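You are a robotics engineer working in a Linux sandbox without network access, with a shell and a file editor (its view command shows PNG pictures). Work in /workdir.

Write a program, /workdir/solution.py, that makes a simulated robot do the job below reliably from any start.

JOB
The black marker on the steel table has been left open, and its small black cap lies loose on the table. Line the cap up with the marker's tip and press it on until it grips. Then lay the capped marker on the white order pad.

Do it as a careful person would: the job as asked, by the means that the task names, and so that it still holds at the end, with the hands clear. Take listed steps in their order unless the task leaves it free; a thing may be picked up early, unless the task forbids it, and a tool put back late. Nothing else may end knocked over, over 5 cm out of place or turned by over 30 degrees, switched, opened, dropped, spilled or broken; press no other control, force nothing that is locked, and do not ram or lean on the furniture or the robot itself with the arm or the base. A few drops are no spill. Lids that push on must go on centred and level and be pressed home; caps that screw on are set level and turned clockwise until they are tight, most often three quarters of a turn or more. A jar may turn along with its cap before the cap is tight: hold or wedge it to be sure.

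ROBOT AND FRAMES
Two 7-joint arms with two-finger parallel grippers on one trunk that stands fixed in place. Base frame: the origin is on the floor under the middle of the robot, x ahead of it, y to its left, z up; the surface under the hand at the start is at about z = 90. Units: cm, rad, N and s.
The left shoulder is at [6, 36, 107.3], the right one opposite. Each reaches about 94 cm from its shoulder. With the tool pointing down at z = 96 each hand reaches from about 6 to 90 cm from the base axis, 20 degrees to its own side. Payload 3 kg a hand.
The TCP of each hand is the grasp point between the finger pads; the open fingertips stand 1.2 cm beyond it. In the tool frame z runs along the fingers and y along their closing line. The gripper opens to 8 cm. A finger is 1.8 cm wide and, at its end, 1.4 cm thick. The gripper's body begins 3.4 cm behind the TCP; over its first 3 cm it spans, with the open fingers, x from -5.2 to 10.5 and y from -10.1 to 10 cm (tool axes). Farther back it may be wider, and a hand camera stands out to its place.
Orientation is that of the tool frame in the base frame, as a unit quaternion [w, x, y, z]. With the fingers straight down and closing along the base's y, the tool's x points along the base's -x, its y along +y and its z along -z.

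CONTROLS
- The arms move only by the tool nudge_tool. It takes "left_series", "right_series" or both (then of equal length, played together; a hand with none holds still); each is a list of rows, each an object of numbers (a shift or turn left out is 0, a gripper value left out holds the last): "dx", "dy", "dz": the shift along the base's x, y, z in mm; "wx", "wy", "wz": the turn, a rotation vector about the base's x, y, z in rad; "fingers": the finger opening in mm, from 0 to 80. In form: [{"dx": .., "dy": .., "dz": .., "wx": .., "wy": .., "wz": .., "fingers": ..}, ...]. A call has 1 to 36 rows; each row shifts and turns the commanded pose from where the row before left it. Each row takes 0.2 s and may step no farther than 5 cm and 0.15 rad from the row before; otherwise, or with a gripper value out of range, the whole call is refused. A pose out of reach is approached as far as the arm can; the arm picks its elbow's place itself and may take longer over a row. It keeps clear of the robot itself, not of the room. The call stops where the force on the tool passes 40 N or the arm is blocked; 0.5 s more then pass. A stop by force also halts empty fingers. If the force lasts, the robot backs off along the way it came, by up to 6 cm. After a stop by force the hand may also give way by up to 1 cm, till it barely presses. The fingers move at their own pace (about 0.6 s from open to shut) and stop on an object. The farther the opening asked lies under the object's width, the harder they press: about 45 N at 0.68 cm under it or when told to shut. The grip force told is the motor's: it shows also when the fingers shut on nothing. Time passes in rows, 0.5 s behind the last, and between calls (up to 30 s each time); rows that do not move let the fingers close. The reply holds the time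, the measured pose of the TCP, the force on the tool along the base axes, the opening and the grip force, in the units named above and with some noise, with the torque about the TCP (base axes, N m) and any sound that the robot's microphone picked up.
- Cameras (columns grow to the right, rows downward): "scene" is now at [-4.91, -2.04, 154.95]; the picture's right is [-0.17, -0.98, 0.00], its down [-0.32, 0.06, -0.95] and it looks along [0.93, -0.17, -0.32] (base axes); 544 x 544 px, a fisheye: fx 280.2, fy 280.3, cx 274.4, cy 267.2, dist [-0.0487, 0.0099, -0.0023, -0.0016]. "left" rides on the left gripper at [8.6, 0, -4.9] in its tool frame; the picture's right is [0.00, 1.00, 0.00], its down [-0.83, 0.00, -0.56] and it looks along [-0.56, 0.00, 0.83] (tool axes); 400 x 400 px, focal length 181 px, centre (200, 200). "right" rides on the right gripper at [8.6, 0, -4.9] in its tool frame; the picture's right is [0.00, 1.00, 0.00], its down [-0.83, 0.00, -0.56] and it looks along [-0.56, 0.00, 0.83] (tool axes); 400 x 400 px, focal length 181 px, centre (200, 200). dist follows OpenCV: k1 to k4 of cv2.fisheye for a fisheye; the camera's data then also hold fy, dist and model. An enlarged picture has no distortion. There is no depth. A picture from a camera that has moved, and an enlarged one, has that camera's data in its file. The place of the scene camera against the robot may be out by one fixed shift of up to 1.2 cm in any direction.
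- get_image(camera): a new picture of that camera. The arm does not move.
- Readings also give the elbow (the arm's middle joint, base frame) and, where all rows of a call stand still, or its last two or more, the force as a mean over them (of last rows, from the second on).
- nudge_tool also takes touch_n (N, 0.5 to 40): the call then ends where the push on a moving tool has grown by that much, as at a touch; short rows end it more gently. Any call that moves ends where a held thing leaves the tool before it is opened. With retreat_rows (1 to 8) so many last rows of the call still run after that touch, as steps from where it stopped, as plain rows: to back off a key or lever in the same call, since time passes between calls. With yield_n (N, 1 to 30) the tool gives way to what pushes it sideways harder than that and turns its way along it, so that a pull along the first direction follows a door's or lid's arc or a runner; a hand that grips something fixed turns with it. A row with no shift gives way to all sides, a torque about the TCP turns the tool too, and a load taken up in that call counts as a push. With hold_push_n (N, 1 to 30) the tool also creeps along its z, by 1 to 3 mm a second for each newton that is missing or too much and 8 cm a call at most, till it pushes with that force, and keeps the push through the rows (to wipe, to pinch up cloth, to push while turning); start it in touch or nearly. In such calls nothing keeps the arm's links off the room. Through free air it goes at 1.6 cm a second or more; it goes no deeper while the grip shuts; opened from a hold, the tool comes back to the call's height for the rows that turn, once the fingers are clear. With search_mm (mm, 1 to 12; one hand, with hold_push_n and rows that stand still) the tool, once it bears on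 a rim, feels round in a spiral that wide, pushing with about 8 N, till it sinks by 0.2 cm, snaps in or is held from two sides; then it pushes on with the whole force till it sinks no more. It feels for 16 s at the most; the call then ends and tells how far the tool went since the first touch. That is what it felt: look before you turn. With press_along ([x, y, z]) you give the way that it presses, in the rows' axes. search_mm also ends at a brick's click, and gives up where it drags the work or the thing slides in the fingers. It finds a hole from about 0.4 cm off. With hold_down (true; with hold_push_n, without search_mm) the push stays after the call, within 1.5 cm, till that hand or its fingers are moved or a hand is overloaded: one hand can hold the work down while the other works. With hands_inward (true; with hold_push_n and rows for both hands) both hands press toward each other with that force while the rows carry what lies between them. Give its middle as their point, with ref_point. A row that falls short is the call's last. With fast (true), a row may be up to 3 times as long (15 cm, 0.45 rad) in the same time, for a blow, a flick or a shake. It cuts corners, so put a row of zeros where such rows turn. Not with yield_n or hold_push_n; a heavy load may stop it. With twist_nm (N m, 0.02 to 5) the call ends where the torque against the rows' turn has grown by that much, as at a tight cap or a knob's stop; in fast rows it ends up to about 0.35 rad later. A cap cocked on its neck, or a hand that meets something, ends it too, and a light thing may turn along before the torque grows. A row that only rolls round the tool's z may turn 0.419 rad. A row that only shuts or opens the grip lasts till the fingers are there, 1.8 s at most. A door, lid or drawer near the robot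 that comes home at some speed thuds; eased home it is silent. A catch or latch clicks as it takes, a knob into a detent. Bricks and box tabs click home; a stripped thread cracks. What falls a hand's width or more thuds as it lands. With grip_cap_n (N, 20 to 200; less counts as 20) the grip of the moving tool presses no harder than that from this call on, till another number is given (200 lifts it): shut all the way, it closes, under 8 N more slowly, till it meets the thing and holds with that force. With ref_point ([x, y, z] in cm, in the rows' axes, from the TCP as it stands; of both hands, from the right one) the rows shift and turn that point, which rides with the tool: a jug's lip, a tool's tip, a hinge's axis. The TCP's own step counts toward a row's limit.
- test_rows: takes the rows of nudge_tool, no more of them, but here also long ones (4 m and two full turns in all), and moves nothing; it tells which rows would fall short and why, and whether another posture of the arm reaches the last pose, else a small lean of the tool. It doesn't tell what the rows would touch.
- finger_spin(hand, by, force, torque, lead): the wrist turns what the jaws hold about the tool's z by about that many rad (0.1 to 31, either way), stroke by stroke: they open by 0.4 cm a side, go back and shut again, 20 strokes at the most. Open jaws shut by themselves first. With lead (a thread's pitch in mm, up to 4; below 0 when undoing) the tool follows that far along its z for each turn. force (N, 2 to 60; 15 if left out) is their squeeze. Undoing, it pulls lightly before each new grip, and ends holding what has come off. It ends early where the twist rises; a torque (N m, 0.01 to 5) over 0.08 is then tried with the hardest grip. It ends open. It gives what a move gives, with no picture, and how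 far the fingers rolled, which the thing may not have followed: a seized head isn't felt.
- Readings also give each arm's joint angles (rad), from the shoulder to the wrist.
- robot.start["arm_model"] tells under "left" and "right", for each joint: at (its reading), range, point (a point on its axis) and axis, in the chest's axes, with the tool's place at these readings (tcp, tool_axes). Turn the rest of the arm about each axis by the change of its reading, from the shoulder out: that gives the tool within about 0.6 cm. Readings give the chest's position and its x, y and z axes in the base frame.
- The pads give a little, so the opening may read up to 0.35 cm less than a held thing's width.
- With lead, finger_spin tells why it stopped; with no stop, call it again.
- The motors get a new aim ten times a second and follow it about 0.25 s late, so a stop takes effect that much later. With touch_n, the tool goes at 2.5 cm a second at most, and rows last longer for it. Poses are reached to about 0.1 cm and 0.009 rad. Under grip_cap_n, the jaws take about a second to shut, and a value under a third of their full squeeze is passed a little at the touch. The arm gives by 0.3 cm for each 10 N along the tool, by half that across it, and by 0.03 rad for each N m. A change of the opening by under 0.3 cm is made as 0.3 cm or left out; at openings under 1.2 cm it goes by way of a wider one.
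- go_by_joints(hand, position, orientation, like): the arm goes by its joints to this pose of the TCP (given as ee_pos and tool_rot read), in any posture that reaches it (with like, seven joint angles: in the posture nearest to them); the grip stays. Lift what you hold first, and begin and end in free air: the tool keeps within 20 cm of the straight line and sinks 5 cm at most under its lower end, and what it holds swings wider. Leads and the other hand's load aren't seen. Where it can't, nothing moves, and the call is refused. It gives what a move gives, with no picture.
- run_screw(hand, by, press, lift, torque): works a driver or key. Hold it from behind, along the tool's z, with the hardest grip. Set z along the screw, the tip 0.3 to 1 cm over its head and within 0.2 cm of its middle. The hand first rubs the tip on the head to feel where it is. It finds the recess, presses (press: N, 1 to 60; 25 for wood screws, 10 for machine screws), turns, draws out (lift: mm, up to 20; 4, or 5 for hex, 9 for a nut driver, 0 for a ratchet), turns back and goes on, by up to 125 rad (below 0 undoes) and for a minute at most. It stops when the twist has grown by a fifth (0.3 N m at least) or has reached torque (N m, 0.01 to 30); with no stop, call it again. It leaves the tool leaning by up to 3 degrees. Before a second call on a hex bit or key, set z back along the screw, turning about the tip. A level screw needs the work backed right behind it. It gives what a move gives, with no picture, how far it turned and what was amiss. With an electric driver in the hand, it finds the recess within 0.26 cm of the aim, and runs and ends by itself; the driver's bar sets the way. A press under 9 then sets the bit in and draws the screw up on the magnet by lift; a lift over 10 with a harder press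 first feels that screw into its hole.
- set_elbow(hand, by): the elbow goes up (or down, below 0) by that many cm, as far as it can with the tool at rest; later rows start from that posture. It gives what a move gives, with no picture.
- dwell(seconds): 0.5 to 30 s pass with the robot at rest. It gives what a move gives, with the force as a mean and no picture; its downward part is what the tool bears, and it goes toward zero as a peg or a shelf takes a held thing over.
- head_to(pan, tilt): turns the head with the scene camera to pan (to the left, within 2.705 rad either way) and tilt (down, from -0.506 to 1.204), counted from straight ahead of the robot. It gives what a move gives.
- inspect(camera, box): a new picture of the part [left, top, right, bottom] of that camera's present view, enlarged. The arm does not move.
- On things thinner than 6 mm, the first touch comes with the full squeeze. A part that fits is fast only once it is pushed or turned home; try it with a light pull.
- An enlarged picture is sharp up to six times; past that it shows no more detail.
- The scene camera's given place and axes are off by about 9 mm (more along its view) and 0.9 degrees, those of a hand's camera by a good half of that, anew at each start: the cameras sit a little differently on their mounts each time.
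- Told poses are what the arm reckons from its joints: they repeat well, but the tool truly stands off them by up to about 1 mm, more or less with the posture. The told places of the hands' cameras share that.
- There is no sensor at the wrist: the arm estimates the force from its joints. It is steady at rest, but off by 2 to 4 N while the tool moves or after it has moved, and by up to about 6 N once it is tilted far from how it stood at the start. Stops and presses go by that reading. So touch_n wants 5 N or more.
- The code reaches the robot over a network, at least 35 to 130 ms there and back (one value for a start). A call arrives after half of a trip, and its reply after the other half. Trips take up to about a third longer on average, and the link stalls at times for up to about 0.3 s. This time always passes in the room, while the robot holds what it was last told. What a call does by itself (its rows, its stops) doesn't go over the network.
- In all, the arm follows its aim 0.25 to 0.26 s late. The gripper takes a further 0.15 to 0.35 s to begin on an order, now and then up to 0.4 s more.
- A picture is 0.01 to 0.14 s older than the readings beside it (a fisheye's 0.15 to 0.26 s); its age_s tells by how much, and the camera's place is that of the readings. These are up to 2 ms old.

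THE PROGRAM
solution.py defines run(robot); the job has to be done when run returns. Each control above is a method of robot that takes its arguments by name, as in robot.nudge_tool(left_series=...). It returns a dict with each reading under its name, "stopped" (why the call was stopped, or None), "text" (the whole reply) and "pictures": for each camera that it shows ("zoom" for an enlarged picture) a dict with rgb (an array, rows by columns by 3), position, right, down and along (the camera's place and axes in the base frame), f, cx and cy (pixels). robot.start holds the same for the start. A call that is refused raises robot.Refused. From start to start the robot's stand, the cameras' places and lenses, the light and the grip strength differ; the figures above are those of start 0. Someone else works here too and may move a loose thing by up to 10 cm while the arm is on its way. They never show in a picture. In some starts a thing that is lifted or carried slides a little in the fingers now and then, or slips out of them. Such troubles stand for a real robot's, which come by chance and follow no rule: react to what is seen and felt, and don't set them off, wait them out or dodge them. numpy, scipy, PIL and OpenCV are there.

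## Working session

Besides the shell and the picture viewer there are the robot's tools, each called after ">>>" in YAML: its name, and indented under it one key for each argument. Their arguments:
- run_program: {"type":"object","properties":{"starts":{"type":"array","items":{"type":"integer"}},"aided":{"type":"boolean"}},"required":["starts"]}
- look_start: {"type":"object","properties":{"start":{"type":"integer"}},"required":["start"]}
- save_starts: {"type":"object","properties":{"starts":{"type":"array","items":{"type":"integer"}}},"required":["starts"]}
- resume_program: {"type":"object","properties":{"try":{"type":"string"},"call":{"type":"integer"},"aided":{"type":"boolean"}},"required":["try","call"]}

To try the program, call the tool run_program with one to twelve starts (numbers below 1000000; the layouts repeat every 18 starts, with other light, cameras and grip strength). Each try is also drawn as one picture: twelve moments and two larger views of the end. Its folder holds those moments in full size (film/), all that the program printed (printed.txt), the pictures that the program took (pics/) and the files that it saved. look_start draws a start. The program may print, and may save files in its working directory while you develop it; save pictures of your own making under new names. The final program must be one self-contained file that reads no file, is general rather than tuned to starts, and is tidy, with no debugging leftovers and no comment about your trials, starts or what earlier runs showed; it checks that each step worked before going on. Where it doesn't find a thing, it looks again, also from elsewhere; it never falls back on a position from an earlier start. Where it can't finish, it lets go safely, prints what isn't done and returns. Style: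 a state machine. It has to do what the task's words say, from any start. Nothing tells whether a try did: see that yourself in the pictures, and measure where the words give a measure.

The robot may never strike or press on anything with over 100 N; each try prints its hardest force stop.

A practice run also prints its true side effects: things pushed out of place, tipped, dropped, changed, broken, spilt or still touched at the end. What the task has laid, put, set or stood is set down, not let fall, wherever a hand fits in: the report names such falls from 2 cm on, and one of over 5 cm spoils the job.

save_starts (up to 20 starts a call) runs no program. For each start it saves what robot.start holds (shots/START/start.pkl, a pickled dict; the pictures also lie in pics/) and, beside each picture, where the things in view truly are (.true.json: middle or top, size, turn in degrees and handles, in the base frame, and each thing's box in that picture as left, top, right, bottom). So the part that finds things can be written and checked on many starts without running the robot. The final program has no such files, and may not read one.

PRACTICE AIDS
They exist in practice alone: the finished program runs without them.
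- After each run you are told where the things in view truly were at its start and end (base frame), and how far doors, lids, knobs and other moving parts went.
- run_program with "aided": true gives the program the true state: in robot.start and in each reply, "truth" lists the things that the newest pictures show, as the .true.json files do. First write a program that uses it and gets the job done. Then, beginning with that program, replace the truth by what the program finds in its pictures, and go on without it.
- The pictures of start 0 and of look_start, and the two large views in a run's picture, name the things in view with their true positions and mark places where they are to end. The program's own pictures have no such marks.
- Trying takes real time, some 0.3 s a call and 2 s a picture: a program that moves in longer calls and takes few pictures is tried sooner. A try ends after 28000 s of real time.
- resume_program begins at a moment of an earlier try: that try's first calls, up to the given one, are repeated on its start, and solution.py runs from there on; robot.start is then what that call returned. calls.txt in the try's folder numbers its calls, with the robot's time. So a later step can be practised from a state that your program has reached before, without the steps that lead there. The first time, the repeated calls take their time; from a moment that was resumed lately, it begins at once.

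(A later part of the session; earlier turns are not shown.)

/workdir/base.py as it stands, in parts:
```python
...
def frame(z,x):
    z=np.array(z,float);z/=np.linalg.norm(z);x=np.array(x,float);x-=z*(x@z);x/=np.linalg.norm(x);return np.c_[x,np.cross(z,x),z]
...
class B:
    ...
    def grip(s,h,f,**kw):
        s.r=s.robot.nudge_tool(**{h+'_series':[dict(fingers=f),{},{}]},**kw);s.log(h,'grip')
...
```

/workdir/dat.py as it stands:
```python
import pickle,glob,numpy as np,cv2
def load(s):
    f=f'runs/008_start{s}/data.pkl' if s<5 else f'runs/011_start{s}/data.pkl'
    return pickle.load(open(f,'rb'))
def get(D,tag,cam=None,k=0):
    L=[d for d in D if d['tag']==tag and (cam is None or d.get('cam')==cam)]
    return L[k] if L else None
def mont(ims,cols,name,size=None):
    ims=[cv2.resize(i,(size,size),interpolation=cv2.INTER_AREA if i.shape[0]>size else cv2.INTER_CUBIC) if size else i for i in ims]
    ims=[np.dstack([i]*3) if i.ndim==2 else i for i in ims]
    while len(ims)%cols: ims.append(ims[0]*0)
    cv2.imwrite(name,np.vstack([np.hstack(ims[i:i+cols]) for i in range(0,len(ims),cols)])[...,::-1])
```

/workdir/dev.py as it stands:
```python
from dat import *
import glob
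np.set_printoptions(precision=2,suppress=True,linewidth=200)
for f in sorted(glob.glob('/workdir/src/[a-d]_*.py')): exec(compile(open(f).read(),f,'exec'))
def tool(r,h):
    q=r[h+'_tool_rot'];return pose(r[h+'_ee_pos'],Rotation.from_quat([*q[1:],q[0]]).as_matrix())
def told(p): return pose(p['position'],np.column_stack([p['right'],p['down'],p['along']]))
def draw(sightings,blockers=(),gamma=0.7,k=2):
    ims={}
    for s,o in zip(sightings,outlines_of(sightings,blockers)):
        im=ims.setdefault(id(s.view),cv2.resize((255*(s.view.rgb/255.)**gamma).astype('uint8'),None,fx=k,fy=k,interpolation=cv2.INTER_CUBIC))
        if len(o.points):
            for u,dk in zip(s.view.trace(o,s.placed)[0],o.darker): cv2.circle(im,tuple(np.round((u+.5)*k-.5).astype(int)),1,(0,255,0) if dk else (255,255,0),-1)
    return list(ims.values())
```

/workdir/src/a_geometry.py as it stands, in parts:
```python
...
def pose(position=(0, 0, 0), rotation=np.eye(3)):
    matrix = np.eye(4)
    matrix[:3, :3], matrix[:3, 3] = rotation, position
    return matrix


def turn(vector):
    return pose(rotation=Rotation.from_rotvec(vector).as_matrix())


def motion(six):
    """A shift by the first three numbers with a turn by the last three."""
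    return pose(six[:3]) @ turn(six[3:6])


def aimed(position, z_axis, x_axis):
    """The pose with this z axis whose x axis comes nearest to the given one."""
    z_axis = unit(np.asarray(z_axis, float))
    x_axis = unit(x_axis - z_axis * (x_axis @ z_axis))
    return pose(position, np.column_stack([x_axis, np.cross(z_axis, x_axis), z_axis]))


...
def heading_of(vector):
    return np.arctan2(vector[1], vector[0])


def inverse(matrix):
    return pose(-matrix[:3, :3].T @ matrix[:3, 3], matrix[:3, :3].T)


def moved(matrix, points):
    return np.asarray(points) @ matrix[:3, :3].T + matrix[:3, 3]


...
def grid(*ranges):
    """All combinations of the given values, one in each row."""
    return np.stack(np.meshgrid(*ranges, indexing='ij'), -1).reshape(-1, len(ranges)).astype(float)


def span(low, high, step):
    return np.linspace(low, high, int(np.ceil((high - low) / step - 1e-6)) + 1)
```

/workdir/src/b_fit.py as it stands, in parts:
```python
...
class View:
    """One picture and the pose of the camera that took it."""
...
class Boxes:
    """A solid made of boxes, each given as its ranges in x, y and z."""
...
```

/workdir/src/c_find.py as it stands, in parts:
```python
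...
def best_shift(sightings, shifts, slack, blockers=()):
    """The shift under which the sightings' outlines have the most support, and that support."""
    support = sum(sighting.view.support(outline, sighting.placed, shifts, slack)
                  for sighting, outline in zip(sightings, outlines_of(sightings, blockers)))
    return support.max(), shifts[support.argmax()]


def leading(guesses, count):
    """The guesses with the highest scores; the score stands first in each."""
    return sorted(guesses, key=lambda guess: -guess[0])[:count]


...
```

View /tmp/a.png

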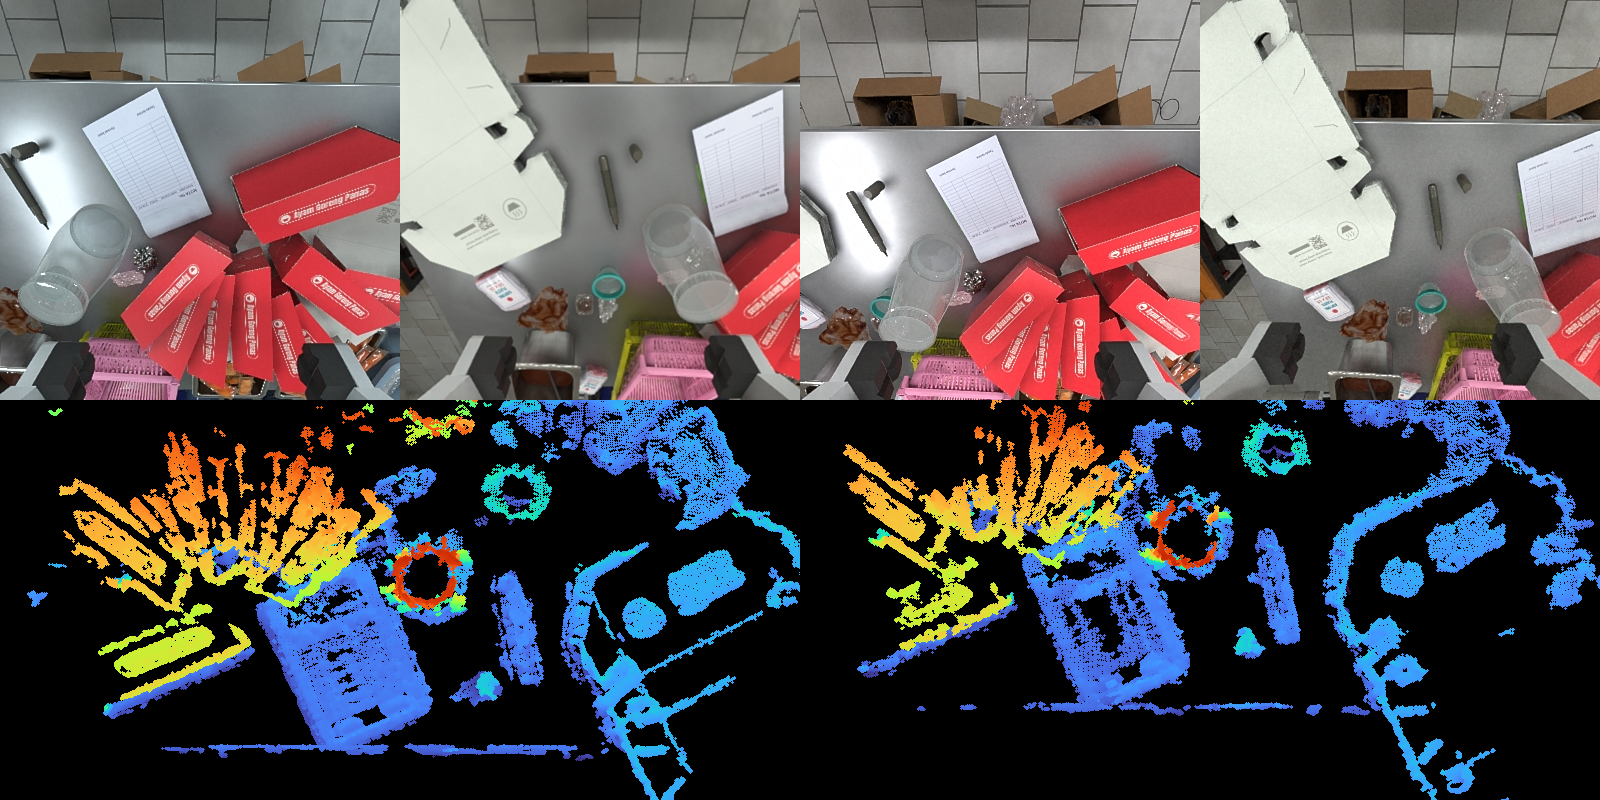

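```bash
cd /workdir; cat > t_moves.py <<'E'
from dev import *
for s in range(1,17):
    D=load(s);seq=[];pad0=None;bot=None
    for d in D:
        tr=d.get('truth',{})
        if 'frosted bottle' in tr and bot is None: bot=np.array(tr['frosted bottle']['centre'])
    for d in D:
        tr=d.get('truth',{})
        if d['tag'] in('markheld','preL'): break
        for n in ('marker','marker cap','order pad'):
            if n in tr and not (n=='marker cap' and d['r']['left_grip_force']>5):
                c=np.array(tr[n]['centre'])-bot
                prev=[q for q in seq if q[0]==n]
                if not prev or np.linalg.norm(prev[-1][1]-c)>0.5: seq.append((n,c,tr[n]['yaw'],d['tag']))
    print(s,bot[:2],[(n,c[:2].round(1).tolist(),y%180-90,t) for n,c,y,t in seq[3:]])
E
python t_moves.py; cat runs/011_start14/printed.txt | head -40; ls runs/011_start14
```

```text
1 [80.9  1.7] [('marker', [-4.1, -11.2], 11.0, 'capnear'), ('marker', [-0.8, -11.2], 6.0, 'capin')]
2 [75.9  1.7] [('marker', [-11.5, -12.9], 13.0, 'capnear'), ('marker', [-12.8, -13.5], 13.0, 'capin')]
3 [75.9 -3.3] []
4 [80.9  1.7] []
5 [75.9  1.7] []
6 [75.9 -3.3] []
7 [80.9  1.7] [('marker', [-12.7, -12.5], 12.0, 'capin')]
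8 [75.9  1.7] [('marker', [-1.7, -8.7], 13.0, 'capnear'), ('marker', [1.4, -6.3], 14.0, 'capin')]
9 [75.9 -3.3] [('marker', [-1.1, -12.6], 18.0, 'capin')]
10 [80.9  1.7] []
11 [75.9  1.7] []
12 [80.9  1.7] []
13 [75.9  1.7] [('marker', [-3.9, -12.7], 32.0, 'capnear'), ('marker', [-0.8, -14.5], 29.0, 'capin')]
14 [75.9  1.7] [('marker', [-0.5, -8.3], 12.0, 'capin')]
15 [75.9  1.7] []
16 [75.9  1.7] []
3.8 scene0  | ker [69.3, -9.5, 90.7] -78.0 90 | cap [62.1, -6.0, 92.1] -90.0 0 | pad [65.8, 11.8, 90.7] -66.0 0
3.8 surveyF  | ker [69.3, -9.5, 90.7] -78.0 90 | cap [62.1, -6.0, 92.1] -90.0 0 | pad [65.8, 11.8, 90.7] -66.0 0
3.8 survey  | ker [69.3, -9.5, 90.7] -78.0 90 | cap [62.1, -6.0, 92.1] -90.0 0 | pad [65.8, 11.8, 90.7] -66.0 0
3.8 fingerL  | ker [69.3, -9.5, 90.7] -78.0 90 | cap [62.1, -6.0, 92.1] -90.0 0 | pad [65.8, 11.8, 90.7] -66.0 0
3.8 fingerR  | ker [69.3, -9.5, 90.7] -78.0 90 | cap [62.1, -6.0, 92.1] -90.0 0 | pad [65.8, 11.8, 90.7] -66.0 0
3.8 surveyF  | ker [69.3, -9.5, 90.7] -78.0 90 | cap [62.1, -6.0, 92.1] -90.0 0 | pad [65.8, 11.8, 90.7] -66.0 0
3.8 survey  | ker [69.3, -9.5, 90.7] -78.0 90 | cap [62.1, -6.0, 92.1] -90.0 0 | pad [65.8, 11.8, 90.7] -66.0 0
3.8 fingerL  | ker [69.3, -9.5, 90.7] -78.0 90 | cap [62.1, -6.0, 92.1] -90.0 0 | pad [65.8, 11.8, 90.7] -66.0 0
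3.8 fingerR  | ker [69.3, -9.5, 90.7] -78.0 90 | cap [62.1, -6.0, 92.1] -90.0 0 | pad [65.8, 11.8, 90.7] -66.0 0
8.1 capF  | ker [69.3, -9.5, 90.7] -78.0 90 | cap [62.1, -6.0, 92.1] -90.0 0 | pad [65.8, 11.8, 90.7] -66.0 0
9.1 capnear  | ker [69.3, -9.5, 90.7] -78.0 90 | cap [62.1, -6.0, 92.1] -90.0 0 | pad [65.8, 11.8, 90.7] -66.0 0
12.0 capin  | ker [75.4, -6.6, 90.8] -78.0 90 | cap [62.1, -6.0, 92.1] -90.0 0 | pad [65.8, 11.8, 90.7] -66.0 0
grip 13.8 left [62.13, -6.02, 93.34] F [-1.1, 0.2, 2.2] gap 1.74 23.9 stop: None {}
14.8 capheld  | ker [75.4, -6.6, 90.8] -78.0 90 | cap [62.1, -6.0, 97.8] -90.0 0 in [0.   0.01 1.21] | pad [65.8, 11.8, 90.7] -66.0 0
move 16.6 left [59.43, 9.03, 102.46] F [-0.2, -1.5, -0.9] gap 0.0 19.1 stop: stopped in row 6 (left hand): the held thing left the tool; the commanded pose is now the measured one {}
19.6 markfar  | ker [75.4, -6.6, 90.8] -78.0 90 | cap [60.2, 4.2, 92.8] -119.0 0 in [-0.8  -4.84  9.7 ] | pad [65.8, 11.8, 90.7] -66.0 0
21.2 marknear  | ker [75.4, -6.6, 90.8] -78.0 90 | cap [60.2, 4.2, 92.8] -119.0 0 in [-0.81 -4.84  9.7 ] | pad [65.8, 11.8, 90.7] -66.0 0
25.6 markin  | ker [75.4, -6.6, 90.8] -78.0 90 | cap [60.2, 4.2, 92.8] -119.0 0 in [-0.79 -4.84  9.68] | pad [65.8, 11.8, 90.7] -66.0 0
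grip 27.4 right [70.02, -7.71, 91.44] F [0.7, 0.7, -0.1] gap 1.39 24.4 stop: None {}
move 28.7 right [70.0, -7.73, 97.96] F [1.3, 0.4, -0.4] gap 0.0 19.3 stop: stopped in row 3 (right hand): the held thing left the tool; the commanded pose is now the measured one {}
28.7 markheld  | ker [74.3, -7.5, 90.8] 95.0 90 in [-4.27 -0.69  7.15] | cap [60.2, 4.2, 92.8] -119.0 0 in [-0.8  -4.83  9.69] | pad [65.8, 11.8, 90.7] -66.0 0
move 30.4 right [61.1, -10.21, 98.83] F [0.8, 0.6, -0.2] gap 0.0 19.0 stop: stopped in row 4 (left hand): the force on the tool passed its limit at 44 N (the readings are from after the stop) (hand on the other arm); the commanded pose is now the measured one {}
38.0 preL  | ker [74.3, -7.5, 90.8] 95.0 90 in [ -4.25 -14.37   9.49] | cap [60.2, 4.2, 92.8] -119.0 0 in [-0.38 11.99  0.67] | pad [65.8, 11.8, 90.7] -66.0 0
38.0 preR  | ker [74.3, -7.5, 90.8] 95.0 90 in [ -4.25 -14.37   9.49] | cap [60.2, 4.2, 92.8] -119.0 0 in [-0.38 11.99  0.67] | pad [65.8, 11.8, 90.7] -66.0 0
38.0 preS  | ker [74.3, -7.5, 90.8] 95.0 90 in [ -4.25 -14.37   9.49] | cap [60.2, 4.2, 92.8] -119.0 0 in [-0.38 11.99  0.67] | pad [65.8, 11.8, 90.7] -66.0 0
LOST
41.6 survey  | ker [74.3, -7.5, 90.8] 95.0 90 in [-10.97   8.35  34.24] | cap [60.2, 4.2, 92.8] -119.0 0 in [ 2.78 -9.88 32.15] | pad [65.8, 11.8, 90.7] -66.0 0
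41.6 survey  | ker [74.3, -7.5, 90.8] 95.0 90 in [-10.97   8.35  34.24] | cap [60.2, 4.2, 92.8] -119.0 0 in [ 2.78 -9.88 32.15] | pad [65.8, 11.8, 90.7] -66.0 0












calls.txt
data.pkl
film
film.png
pics
printed.txt
solution.py
```

```bash
cd /workdir; grep -h lat runs/012_*/printed.txt; cat > t_moves.py <<'E'
from dev import *
for s in (1,8,9,13,14):
    D=load(s);last=None
    for d in D:
        tr=d.get('truth',{})
        if 'frosted bottle' in tr:
            c=np.array(tr['frosted bottle']['centre'])
            if last is None or np.linalg.norm(c-last)>.15 or d['tag']=='markin': print(s,d['tag'],c,d['r']['right_ee_pos'],np.degrees(heading_of(-tool(d['r'],'right')[:3,0])).round())
            last=c
E
python t_moves.py; ls runs/012_start6/pics | tail -50 | tr '\n' ' '; python - <<'E'
from dev import *
D=pickle.load(open('runs/012_start6/data.pkl','rb'))
ims=[np.asarray(d['pic']['rgb'])[...,:3] for d in D if d['tag'] in('hands','capsideF')]
D=load(5);ims+=[np.asarray(get(D,t)['pic']['rgb'])[...,:3] for t in ('preL','preR','preS','midL','midR')]
mont(ims,4,'/tmp/a.png',400)
E
```

```text
lat 0 gap 1.0 rel [13.51  1.6  -1.09] moved [0. 0. 0.]
lat 5 gap 1.0 rel [13.47  6.63 -1.06] moved [0. 0. 0.]
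lat 7 gap 1.0 rel [13.47  8.63 -1.05] moved [0. 0. 0.]
lat 9 gap 1.0 rel [13.47 10.61 -1.04] moved [0. 0. 0.]
1 capfar [80.9  1.7 99.4] [47.96, -38.04, 119.99] -0.0
1 marknear [81.7  2.2 99.4] [77.66, -9.72, 98.9] 6.0
1 markin [82.6  2.8 99.4] [77.63, -9.84, 91.41] 6.0
8 scene0 [75.9  1.7 99.4] [62.92, -15.97, 125.03] -0.0
8 marknear [76.2  1.8 99.4] [71.96, -5.98, 99.08] 14.0
8 markin [77.1  2.1 99.4] [71.98, -5.92, 91.41] 14.0
9 scene0 [75.9 -3.3 99.4] [63.03, -16.05, 125.03] -0.0
9 markin [75.9 -3.3 99.4] [69.6, -17.56, 91.41] 18.0
13 scene0 [75.9  1.7 99.4] [62.95, -15.92, 125.05] -0.0
13 markin [75.9  1.7 99.4] [72.35, -16.61, 93.61] -119.0
13 preL [72.7  2.5 99.4] [59.85, -12.45, 98.52] -139.0
14 scene0 [75.9  1.7 99.4] [62.93, -15.99, 124.95] 0.0
14 markin [75.9  1.7 99.4] [70.01, -7.7, 91.42] 12.0
115_scene.json 115_scene.png 117_scene.json 117_scene.png 122_scene.json 122_scene.png 124_scene.json 124_scene.png 126_scene.json 126_scene.png 128_scene.json 128_scene.png 130_scene.json 130_scene.png 132_scene.json 132_scene.png 134_scene.json 134_scene.png 136_scene.json 136_scene.png 138_scene.json 138_scene.png 140_scene.json 140_scene.png 142_scene.json 142_scene.png 144_scene.json 144_scene.png 149_scene.json 149_scene.png 151_scene.json 151_scene.png 153_scene.json 153_scene.png 155_scene.json 155_scene.png 157_scene.json 157_scene.png 159_scene.json 159_scene.png 161_scene.json 161_scene.png 163_scene.json 163_scene.png 165_scene.json 165_scene.png 167_scene.json 167_scene.png 169_scene.json 169_scene.png 
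```

View /tmp/a.png

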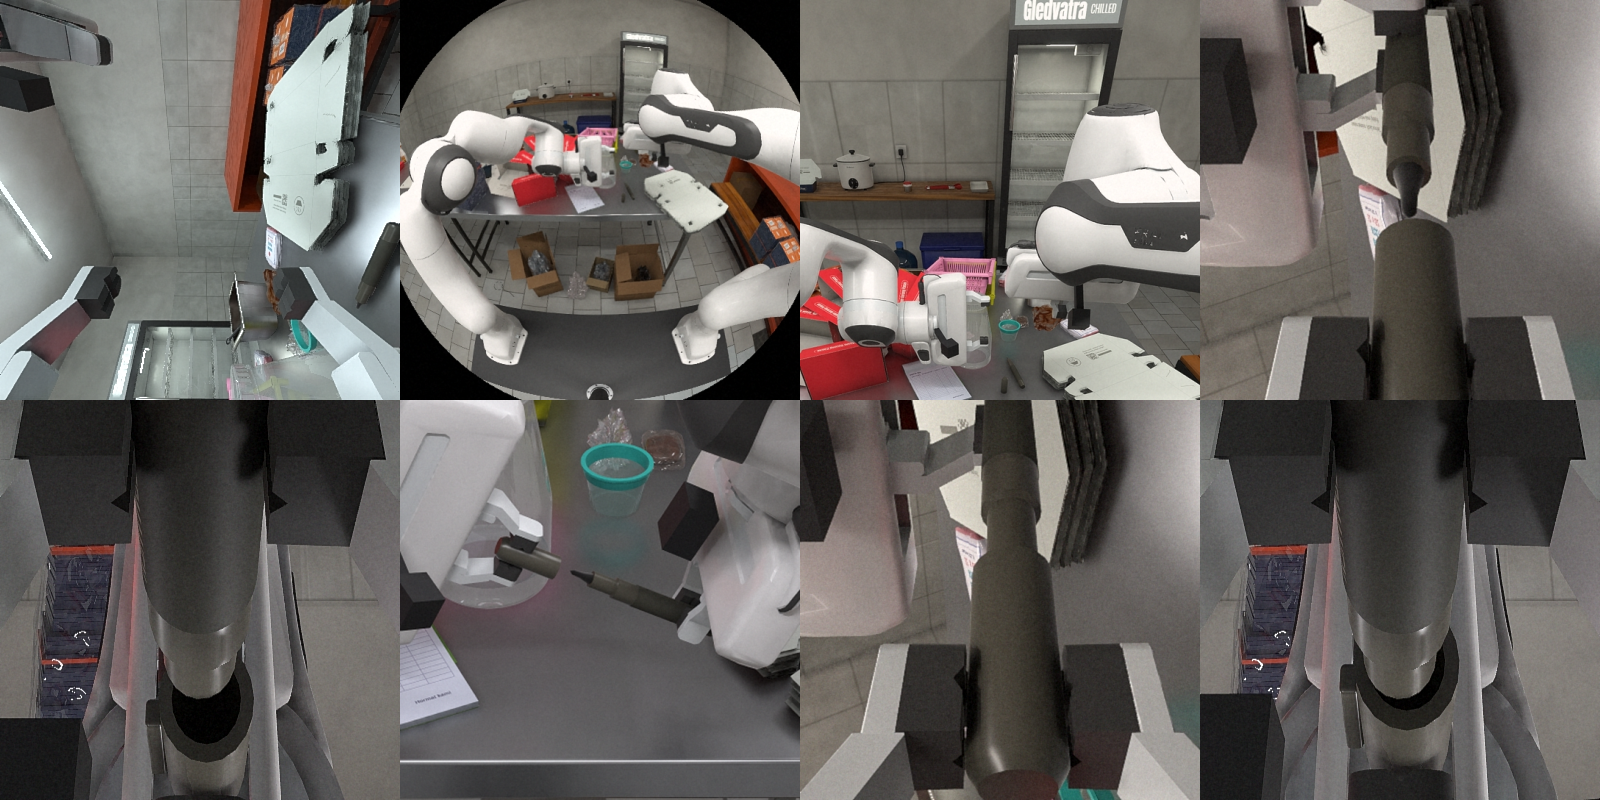

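```bash
cd /workdir; cat > src/d_held.py <<'E'
Hold = namedtuple('Hold', 'shape grip')
Hold.__doc__ = """A held part and its pose in the tool frame."""


def fingers(opening):
    def both(x, y, z):
        return [[x, sorted(side * (opening / 2 + np.array(y))), z] for side in (1, -1)]
    return both((-0.9, 0.9), (0, 1.4), (-1, 1.1)) + both((-1.05, 1.05), (0.6, 2.7), (-3.4, -0.7))


def fit_held(views, tools, holds, blockers, play):
    """Where the held parts sit in their hands, and how much of each outline the pictures bear out.

    Between the pads a part can only slide in their plane and pivot about the closing line; play says
    how far, in cm, it may have gone.
    """
    def sightings_of(tool, hold):
        return [Sighting(view, hold.shape, tool @ hold.grip) for view in views]

    def guesses(tool, hold):
        along, slack = hold.grip[:3, 2], max(0.04, play / 15)
        results = []
        for pivot in span(-0.25 * play, 0.25 * play, 0.04):
            turned = hold._replace(grip=turn(pivot * Y) @ hold.grip)
            steps = grid(span(-play, play, slack), span(-0.24, 0.24, 0.08), span(-play / 2, play / 2, slack))
            shifts = steps @ np.array([along, Y, np.cross(along, Y)])
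            support, shift = best_shift(sightings_of(tool, turned), shifts @ tool[:3, :3].T, slack, blockers)
            results.append((support, turned._replace(grip=pose(shift @ tool[:3, :3]) @ turned.grip)))
        return leading(results, 1)[0][1]

    def holds_at(numbers):
        return [hold._replace(grip=motion(six) @ hold.grip) for hold, six in zip(holds, numbers.reshape(-1, 6))]

    def sightings_at(numbers):
        errors = [view.camera @ motion(six) @ inverse(view.camera)
                  for view, six in zip(views, numbers.reshape(-1, 6)[len(holds):])]
        return [Sighting(view, hold.shape, error @ tool @ hold.grip)
                for view, error in zip(views, errors) for tool, hold in zip(tools, holds_at(numbers))]

    if play:
        holds = [guesses(tool, hold) for tool, hold in zip(tools, holds)]
    spread = [0.3, 0.12, 0.3, 0.008, 0.06, 0.008] * len(holds) + [0.1, 0.1, 0.1, 0.003, 0.003, 0.003] * len(views)
    numbers, shares = fit(sightings_at, spread, (0.25, 0.15, 0.1, 0.06, 0.04, 0.03), blockers)
    return holds_at(numbers), shares.reshape(len(views), -1), sightings_at(numbers)
E
cat > t_held.py <<'E'
from dev import *
import time,sys
CAL=pickle.load(open('cal.pkl','rb'));ims=[]
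a,e=np.radians(90),np.radians(25);d=np.array([0,np.cos(e),np.sin(e)]);up=np.array([0,-np.sin(e),np.cos(e)]);side=np.cross(up,d);M=np.array([d,up,side])
for s in range(1,17):
    D=load(s)
    if get(D,'midL') is None: continue
    mi=get(D,'markin',k=-1);gg=-(inverse(tool(mi['r'],'right'))@np.r_[mi['truth']['marker']['centre'],1])[0]
    holds=[Hold(CAP,pose([0,0,3.3])),Hold(MARKER,aimed([-gg+MARKER.middle,0,.65],-X,Z))]
    for tag,play in (('pre',1.5),('mid',0)):
        ds=[get(D,tag+c) for c in 'LR'];T=[tool(ds[0]['r'],h) for h in ('left','right')]
        V=[View(x['pic'],t@CAL[s,h]) for x,t,h in zip(ds,T,('left','right'))]
        bl=[(Boxes(fingers(w)),t) for w,t in zip((1.75,1.55),T)];t0=time.time()
        holds,sh,S=fit_held(V,T,holds,bl,play)
        C,K=[t@h.grip for t,h in zip(T,holds)]
        neck=moved(K,1.8*Z);off=neck-C[:3,3];off-=K[:3,2]*(off@K[:3,2])
        tr={**ds[0]['truth'],**ds[1]['truth']}
        print(s,tag,sh.ravel(),'gap %.2f'%((C[:3,3]-K[:3,3])@K[:3,2]),'off',(M@off)[1:],'ang',np.degrees(M@(C[:3,2]+K[:3,2]))[1:].round(1),'kdir',np.degrees(M@K[:3,2])[1:].round(1),tr['marker']['tilt'],tr['marker cap']['tilt'],'err',M@(moved(K,MARKER.middle*Z)-tr['marker']['centre']),M@(moved(C,CAP.middle*Z)-tr['marker cap']['centre']),round(time.time()-t0,1))
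        if str(s) in sys.argv: ims+=draw(S,bl)
    P=[x for x in D if x['tag']=='poke']
    if P: 
        O=[(0,0)]+[(r*np.cos(t),r*np.sin(t)) for r,n in ((.09,6),(.18,12),(.27,18)) for t in np.arange(n)*2*np.pi/n]
        print('    pokes',len(P),np.array(O[len(P)-1]),round(P[-1]['F'],1))
if ims: mont(ims,4,'/tmp/a.png',480)
E
python t_held.py 5 6 10
```

```text
1 pre [0.63 0.78 0.55 0.73] gap 4.41 off [-0.1  -0.18] ang [-0.9 -9. ] kdir [-0.3 -0. ] 65 65 err [ 0.01  0.13 -0.02] [0.07 0.16 0.4 ] 2.6
1 mid [0.58 0.86 0.51 0.72] gap 2.35 off [-0.09 -0.11] ang [-0.8 -7.9] kdir [-0.1  0.1] 65 65 err [-0.03  0.18 -0.03] [0.03 0.16 0.4 ] 0.1
2 pre [0.6  0.8  0.37 0.68] gap 4.58 off [ 0.15 -0.26] ang [ 0.4 -3.3] kdir [0.2 0.3] 65 65 err [0.14 0.09 0.05] [0.34 0.04 0.48] 2.5
2 mid [0.55 0.74 0.64 0.67] gap 2.22 off [ 0.06 -0.1 ] ang [ 0.6 -5.9] kdir [0.2 0.2] 65 65 err [0.06 0.14 0.02] [0.04 0.05 0.37] 0.1
3 pre [0.94 0.86 0.86 0.69] gap 4.32 off [ 0.07 -0.09] ang [0.4 3.4] kdir [-0.4  0.3] 65 65 err [0.06 0.07 0.06] [0.   0.   0.08] 2.4
3 mid [0.8  0.89 0.7  0.75] gap 2.11 off [-0.07 -0.11] ang [0.5 5.6] kdir [-0.4  0.3] 65 65 err [0.05 0.1  0.09] [-0.07  0.06  0.03] 0.1
4 pre [0.64 0.85 0.31 0.63] gap 4.75 off [ 0.07 -0.49] ang [0.4 1.4] kdir [0.1 0.1] 65 65 err [ 0.2   0.1  -0.01] [0.44 0.07 0.34] 2.5
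4 mid [0.64 0.74 0.45 0.7 ] gap 2.41 off [ 0.05 -0.34] ang [ 0.2 -3.3] kdir [0.4 0. ] 65 65 err [ 0.    0.11 -0.15] [0.22 0.17 0.32] 0.1
5 pre [0.92 0.8  0.86 0.64] gap 4.37 off [ 0.1  -0.14] ang [0.  1.3] kdir [-0.2 -0.5] 65 65 err [0.11 0.15 0.04] [-0.02  0.06  0.04] 2.5
5 mid [0.7  0.82 0.81 0.59] gap 1.99 off [-0.03 -0.13] ang [0.1 0.5] kdir [-0.1 -0.7] 65 65 err [0.11 0.15 0.02] [-0.12  0.13  0.04] 0.1
    pokes 1 [0 0] -2.2
6 pre [0.55 0.81 0.43 0.68] gap 4.73 off [ 0.02 -0.35] ang [-0.1 -4.3] kdir [-0.3  0.1] 65 65 err [ 0.32  0.02 -0.03] [0.45 0.04 0.5 ] 2.3
6 mid [0.49 0.83 0.49 0.64] gap 2.41 off [-0.07 -0.34] ang [ 0.4 -5.6] kdir [-0.3 -0.3] 65 65 err [ 0.14  0.08 -0.03] [0.32 0.07 0.48] 0.1
    pokes 6 [-0.05 -0.08] -1.3
7 pre [0.79 0.79 0.46 0.66] gap 4.44 off [-0.06  0.01] ang [ 0.4 -9.4] kdir [-0.2 -0.3] 65 65 err [ 0.07  0.11 -0.11] [-0.03  0.15  0.29] 2.4
7 mid [0.54 0.82 0.46 0.77] gap 2.21 off [-0.08 -0.14] ang [-0.  -9.5] kdir [-0.3 -0.4] 65 65 err [ 0.06  0.13 -0.13] [-0.06  0.17  0.31] 0.1
    pokes 6 [-0.05 -0.08] 0.2
8 pre [0.75 0.86 0.82 0.16] gap 4.07 off [-0.99  0.01] ang [-4.1 -2.7] kdir [-4.7 -0.2] 69 65 err [0.15 0.18 0.07] [0.   0.14 0.12] 2.5
8 mid [0.73 0.77 0.7  0.79] gap 3.14 off [-0.63 -0.05] ang [-4.8 -3.7] kdir [-5.4 -0.7] 70 65 err [ 0.15  0.14 -0.01] [0.11 0.12 0.17] 0.1
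    pokes 18 [ 0.09 -0.16] 0.1
10 pre [0.66 0.86 0.89 0.81] gap 4.34 off [-0.68 -0.42] ang [-3.1 -3.4] kdir [-3.6 -0.3] 68 64 err [0.14 0.15 0.05] [0.09 0.1  0.15] 2.6
10 mid [0.48 0.83 0.91 0.67] gap 2.03 off [-0.22  0.02] ang [-3.1 -0.7] kdir [-3.6  0.3] 69 64 err [0.18 0.19 0.04] [0.03 0.12 0.19] 0.1
    pokes 13 [-0.16  0.09] -1.7
11 pre [0.48 0.76 0.35 0.62] gap 2.89 off [ 0.04 -0.42] ang [ 0.7 -4.3] kdir [-0.2 -0.3] 65 65 err [-0.03  0.07  0.  ] [-1.43  0.01  0.44] 2.4
11 mid [0.31 0.74 0.53 0.55] gap 0.71 off [-0.13 -0.24] ang [ 1.6 -4.5] kdir [-0.3 -0.2] 65 65 err [-0.    0.06 -0.06] [-1.61  0.12  0.32] 0.1
    pokes 1 [0 0] 0.1
12 pre [0.92 0.84 0.49 0.61] gap 4.19 off [-0.    0.09] ang [0.2 1.1] kdir [-0.  -0.2] 65 65 err [0.17 0.08 0.06] [-0.2   0.01 -0.09] 2.3
12 mid [0.84 0.85 0.51 0.76] gap 1.83 off [0.03 0.15] ang [0.3 0.6] kdir [ 0.1 -0.1] 65 65 err [0.12 0.08 0.04] [-0.23  0.1  -0.14] 0.1
    pokes 2 [0.09 0.  ] -1.1
15 pre [0.69 0.74 0.87 0.88] gap 4.17 off [-2.2  -0.17] ang [-11.1  -0.2] kdir [-11.2  -0.1] 76 65 err [0.11 0.14 0.01] [0.05 0.15 0.17] 2.4
15 mid [0.69 0.75 0.6  0.85] gap 2.08 off [-1.08 -0.18] ang [-11.    4.1] kdir [-11.2   0.1] 76 65 err [-0.04  0.19  0.02] [-0.09  0.18 -0.04] 0.1
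    pokes 11 [0.   0.18] -2.5
16 pre [0.6  0.85 0.39 0.67] gap 4.77 off [-0.99 -0.39] ang [-3.8 -4.7] kdir [-4.3  0.1] 69 65 err [0.32 0.08 0.05] [0.64 0.04 0.64] 2.5
16 mid [0.46 0.87 0.35 0.75] gap 3.53 off [-0.64 -0.33] ang [-4.3 -5.1] kdir [-4.8 -0.1] 70 65 err [ 0.23  0.03 -0.06] [0.58 0.06 0.64] 0.1
    pokes 14 [-0.18  0.  ] 0.4
```

View /tmp/a.png

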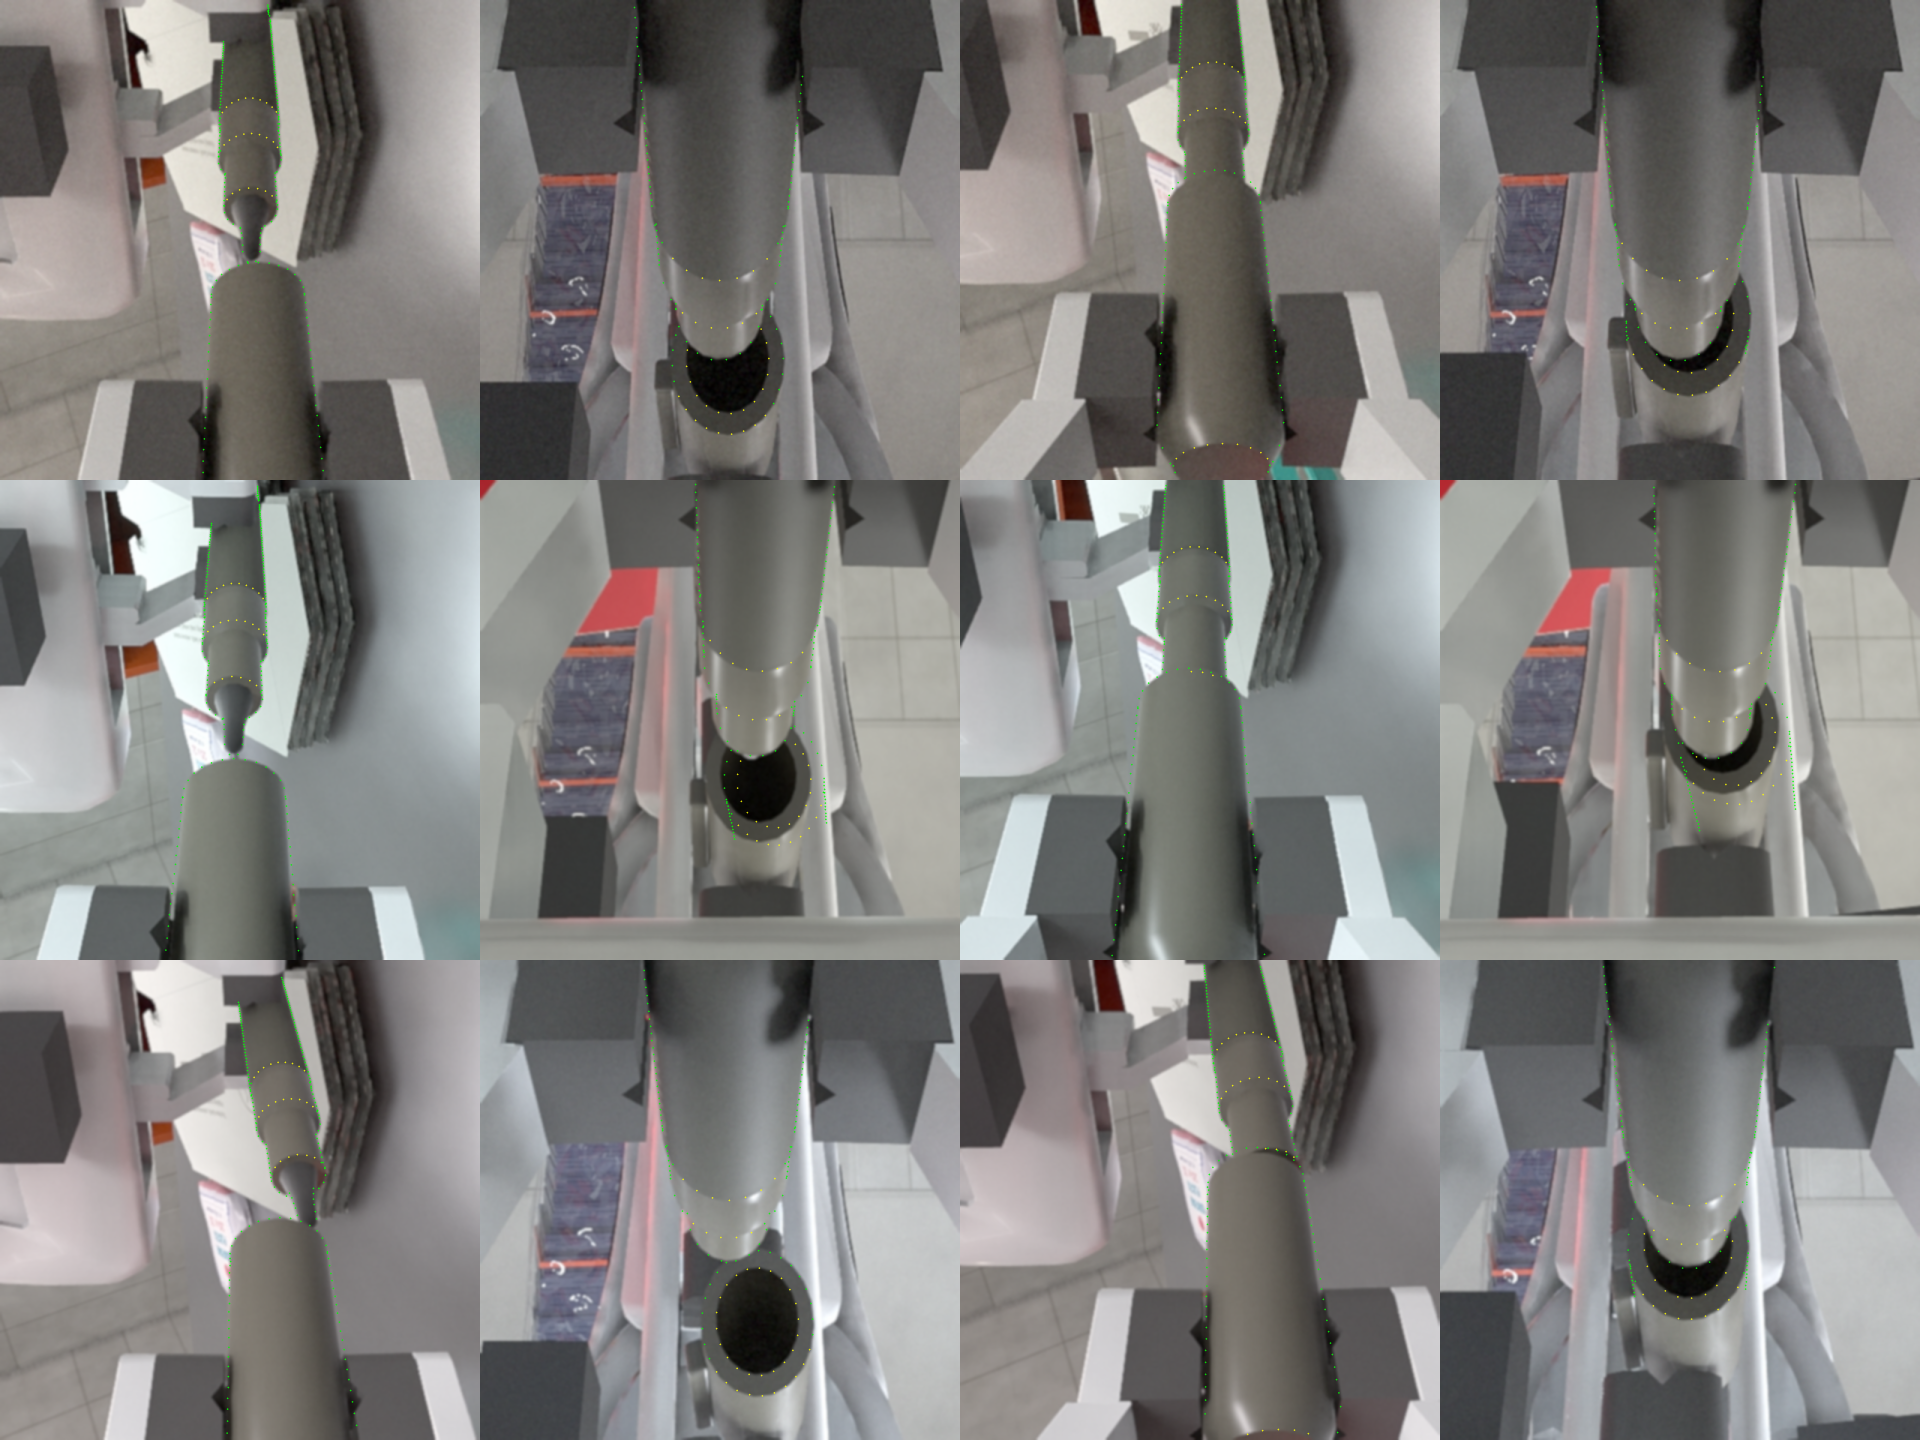

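```bash
cd /workdir; cat > t_moves.py <<'E'
from dev import *
ims=[]
for s in range(1,17):
    D=load(s);o=[]
    for d in D:
        t=d.get('truth',{}).get('marker cap')
        if t and d['tag'] in('capin','capheld','markfar','markheld','preL','midL') and d['r']['left_grip_force']>5:
            T=tool(d['r'],'left');o.append(f"{d['tag']} {t['yaw']} {t['tilt']} {moved(inverse(T),t['centre']).round(1)}")
    print(s,' | '.join(o))
    if get(D,'midS'): ims.append(np.asarray(get(D,'preS')['pic']['rgb'])[...,:3])
mont(ims[:12],4,'/tmp/a.png')
E
python t_moves.py
```

```text
1 capheld -90.0 0 [ 0.1 -0.   1.1] | markfar -90.0 0 [0.1 0.  1.1] | markheld -90.0 0 [0.1 0.  1. ] | preL -89.0 65 [0.1 0.  1. ] | midL -89.0 65 [ 0.1 -0.   1. ]
2 capheld -90.0 0 [ 0.1 -0.   1.1] | markfar -90.0 0 [-0.  -0.   1.1] | markheld -90.0 0 [ 0.1 -0.   1.1] | preL -90.0 65 [0.  0.  1.1] | midL -90.0 65 [ 0.  -0.   1.2]
3 capheld -90.0 0 [ 0.1 -0.   1.1] | markfar -90.0 0 [-0.  -0.   1.1] | markheld -90.0 0 [ 0.  -0.   1.1] | preL -89.0 65 [ 0.  -0.1  1.2] | midL -89.0 65 [-0.  -0.1  1.2]
4 capheld -90.0 0 [-0.  -0.   1.1] | markfar -90.0 0 [0.  0.  1.1] | markheld -90.0 0 [0.  0.  1.1] | preL -43.0 65 [0.1 0.1 1.2] | midL -43.0 65 [0.1 0.  1.2]
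5 capheld -90.0 0 [ 0.  -0.   1.1] | markfar -90.0 0 [-0.   0.   1.1] | markheld -90.0 0 [0.  0.  1.2] | preL -90.0 65 [-0.  -0.   1.1] | midL -90.0 65 [0.  0.  1.1]
6 capheld -90.0 0 [-0.   0.   1.2] | markfar -90.0 0 [-0.   0.   1.2] | markheld -90.0 0 [0.  0.  1.2] | preL -90.0 65 [-0.   0.   1.1] | midL -90.0 65 [0.  0.  1.1]
7 capheld -90.0 0 [0.  0.  1.1] | markfar -90.0 0 [-0.1 -0.   1.1] | markheld -90.0 0 [-0.  -0.   1.2] | preL -90.0 65 [0.  0.1 1.1] | midL -90.0 65 [0.  0.1 1.1]
8 capheld -90.0 0 [ 0.  -0.   1.2] | markfar -90.0 0 [-0.   0.   1.2] | markheld -90.0 0 [-0.   0.   1.2] | preL -34.0 65 [-0.1  0.1  1.2] | midL -34.0 65 [-0.1  0.   1.2]
9 capheld -90.0 0 [-0.  -0.   1.1] | markfar -49.0 0 [-0.   0.1  1.1] | markheld -49.0 0 [0.  0.1 1.2] | preL -24.0 65 [0.2 0.1 1.2]
10 capheld -90.0 0 [ 0.1 -0.   1.2] | markfar -130.0 0 [ 0.  -0.1  1.2] | markheld -130.0 0 [ 0.  -0.1  1.2] | preL -118.0 64 [ 0.3 -0.   1.2] | midL -118.0 64 [ 0.3 -0.   1.2]
11 capheld -90.0 0 [-0.   0.   1.2] | markfar -90.0 0 [-0.   0.   1.2] | markheld -90.0 0 [0.  0.  1.1] | preL -90.0 65 [0.  0.  1.2] | midL -90.0 65 [0.1 0.  1.1]
12 capheld -90.0 0 [-0.  -0.   1.2] | markfar -90.0 0 [-0.1 -0.   1.1] | markheld -90.0 0 [-0.   0.   1.2] | preL -90.0 65 [-0.  -0.1  1.2] | midL -90.0 65 [0.  0.  1.2]
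13 capheld -90.0 0 [-0.1 -0.   1.1] | markfar -90.0 0 [-0.   0.   1.1] | markheld -90.0 0 [-0.   0.   1.1] | preL -90.0 65 [-0.  -0.1  1.2]
14 capheld -90.0 0 [0.  0.  1.2] | markfar -119.0 0 [-0.8 -4.8  9.7] | markheld -119.0 0 [-0.8 -4.8  9.7] | preL -119.0 0 [-0.4 12.   0.7]
15 capheld -90.0 0 [-0.  -0.   1.2] | markfar -64.0 0 [0.1 0.  1.1] | markheld -65.0 0 [0.1 0.  1.1] | preL -43.0 65 [0.  0.  1.2] | midL -43.0 65 [-0.   0.   1.1]
16 capheld -90.0 0 [-0.1  0.   1.1] | markfar -52.0 0 [-0.   0.1  1.1] | markheld -52.0 0 [-0.   0.1  1.1] | preL -29.0 65 [-0.   0.   1.1] | midL -29.0 65 [-0.1  0.   1.1]
```

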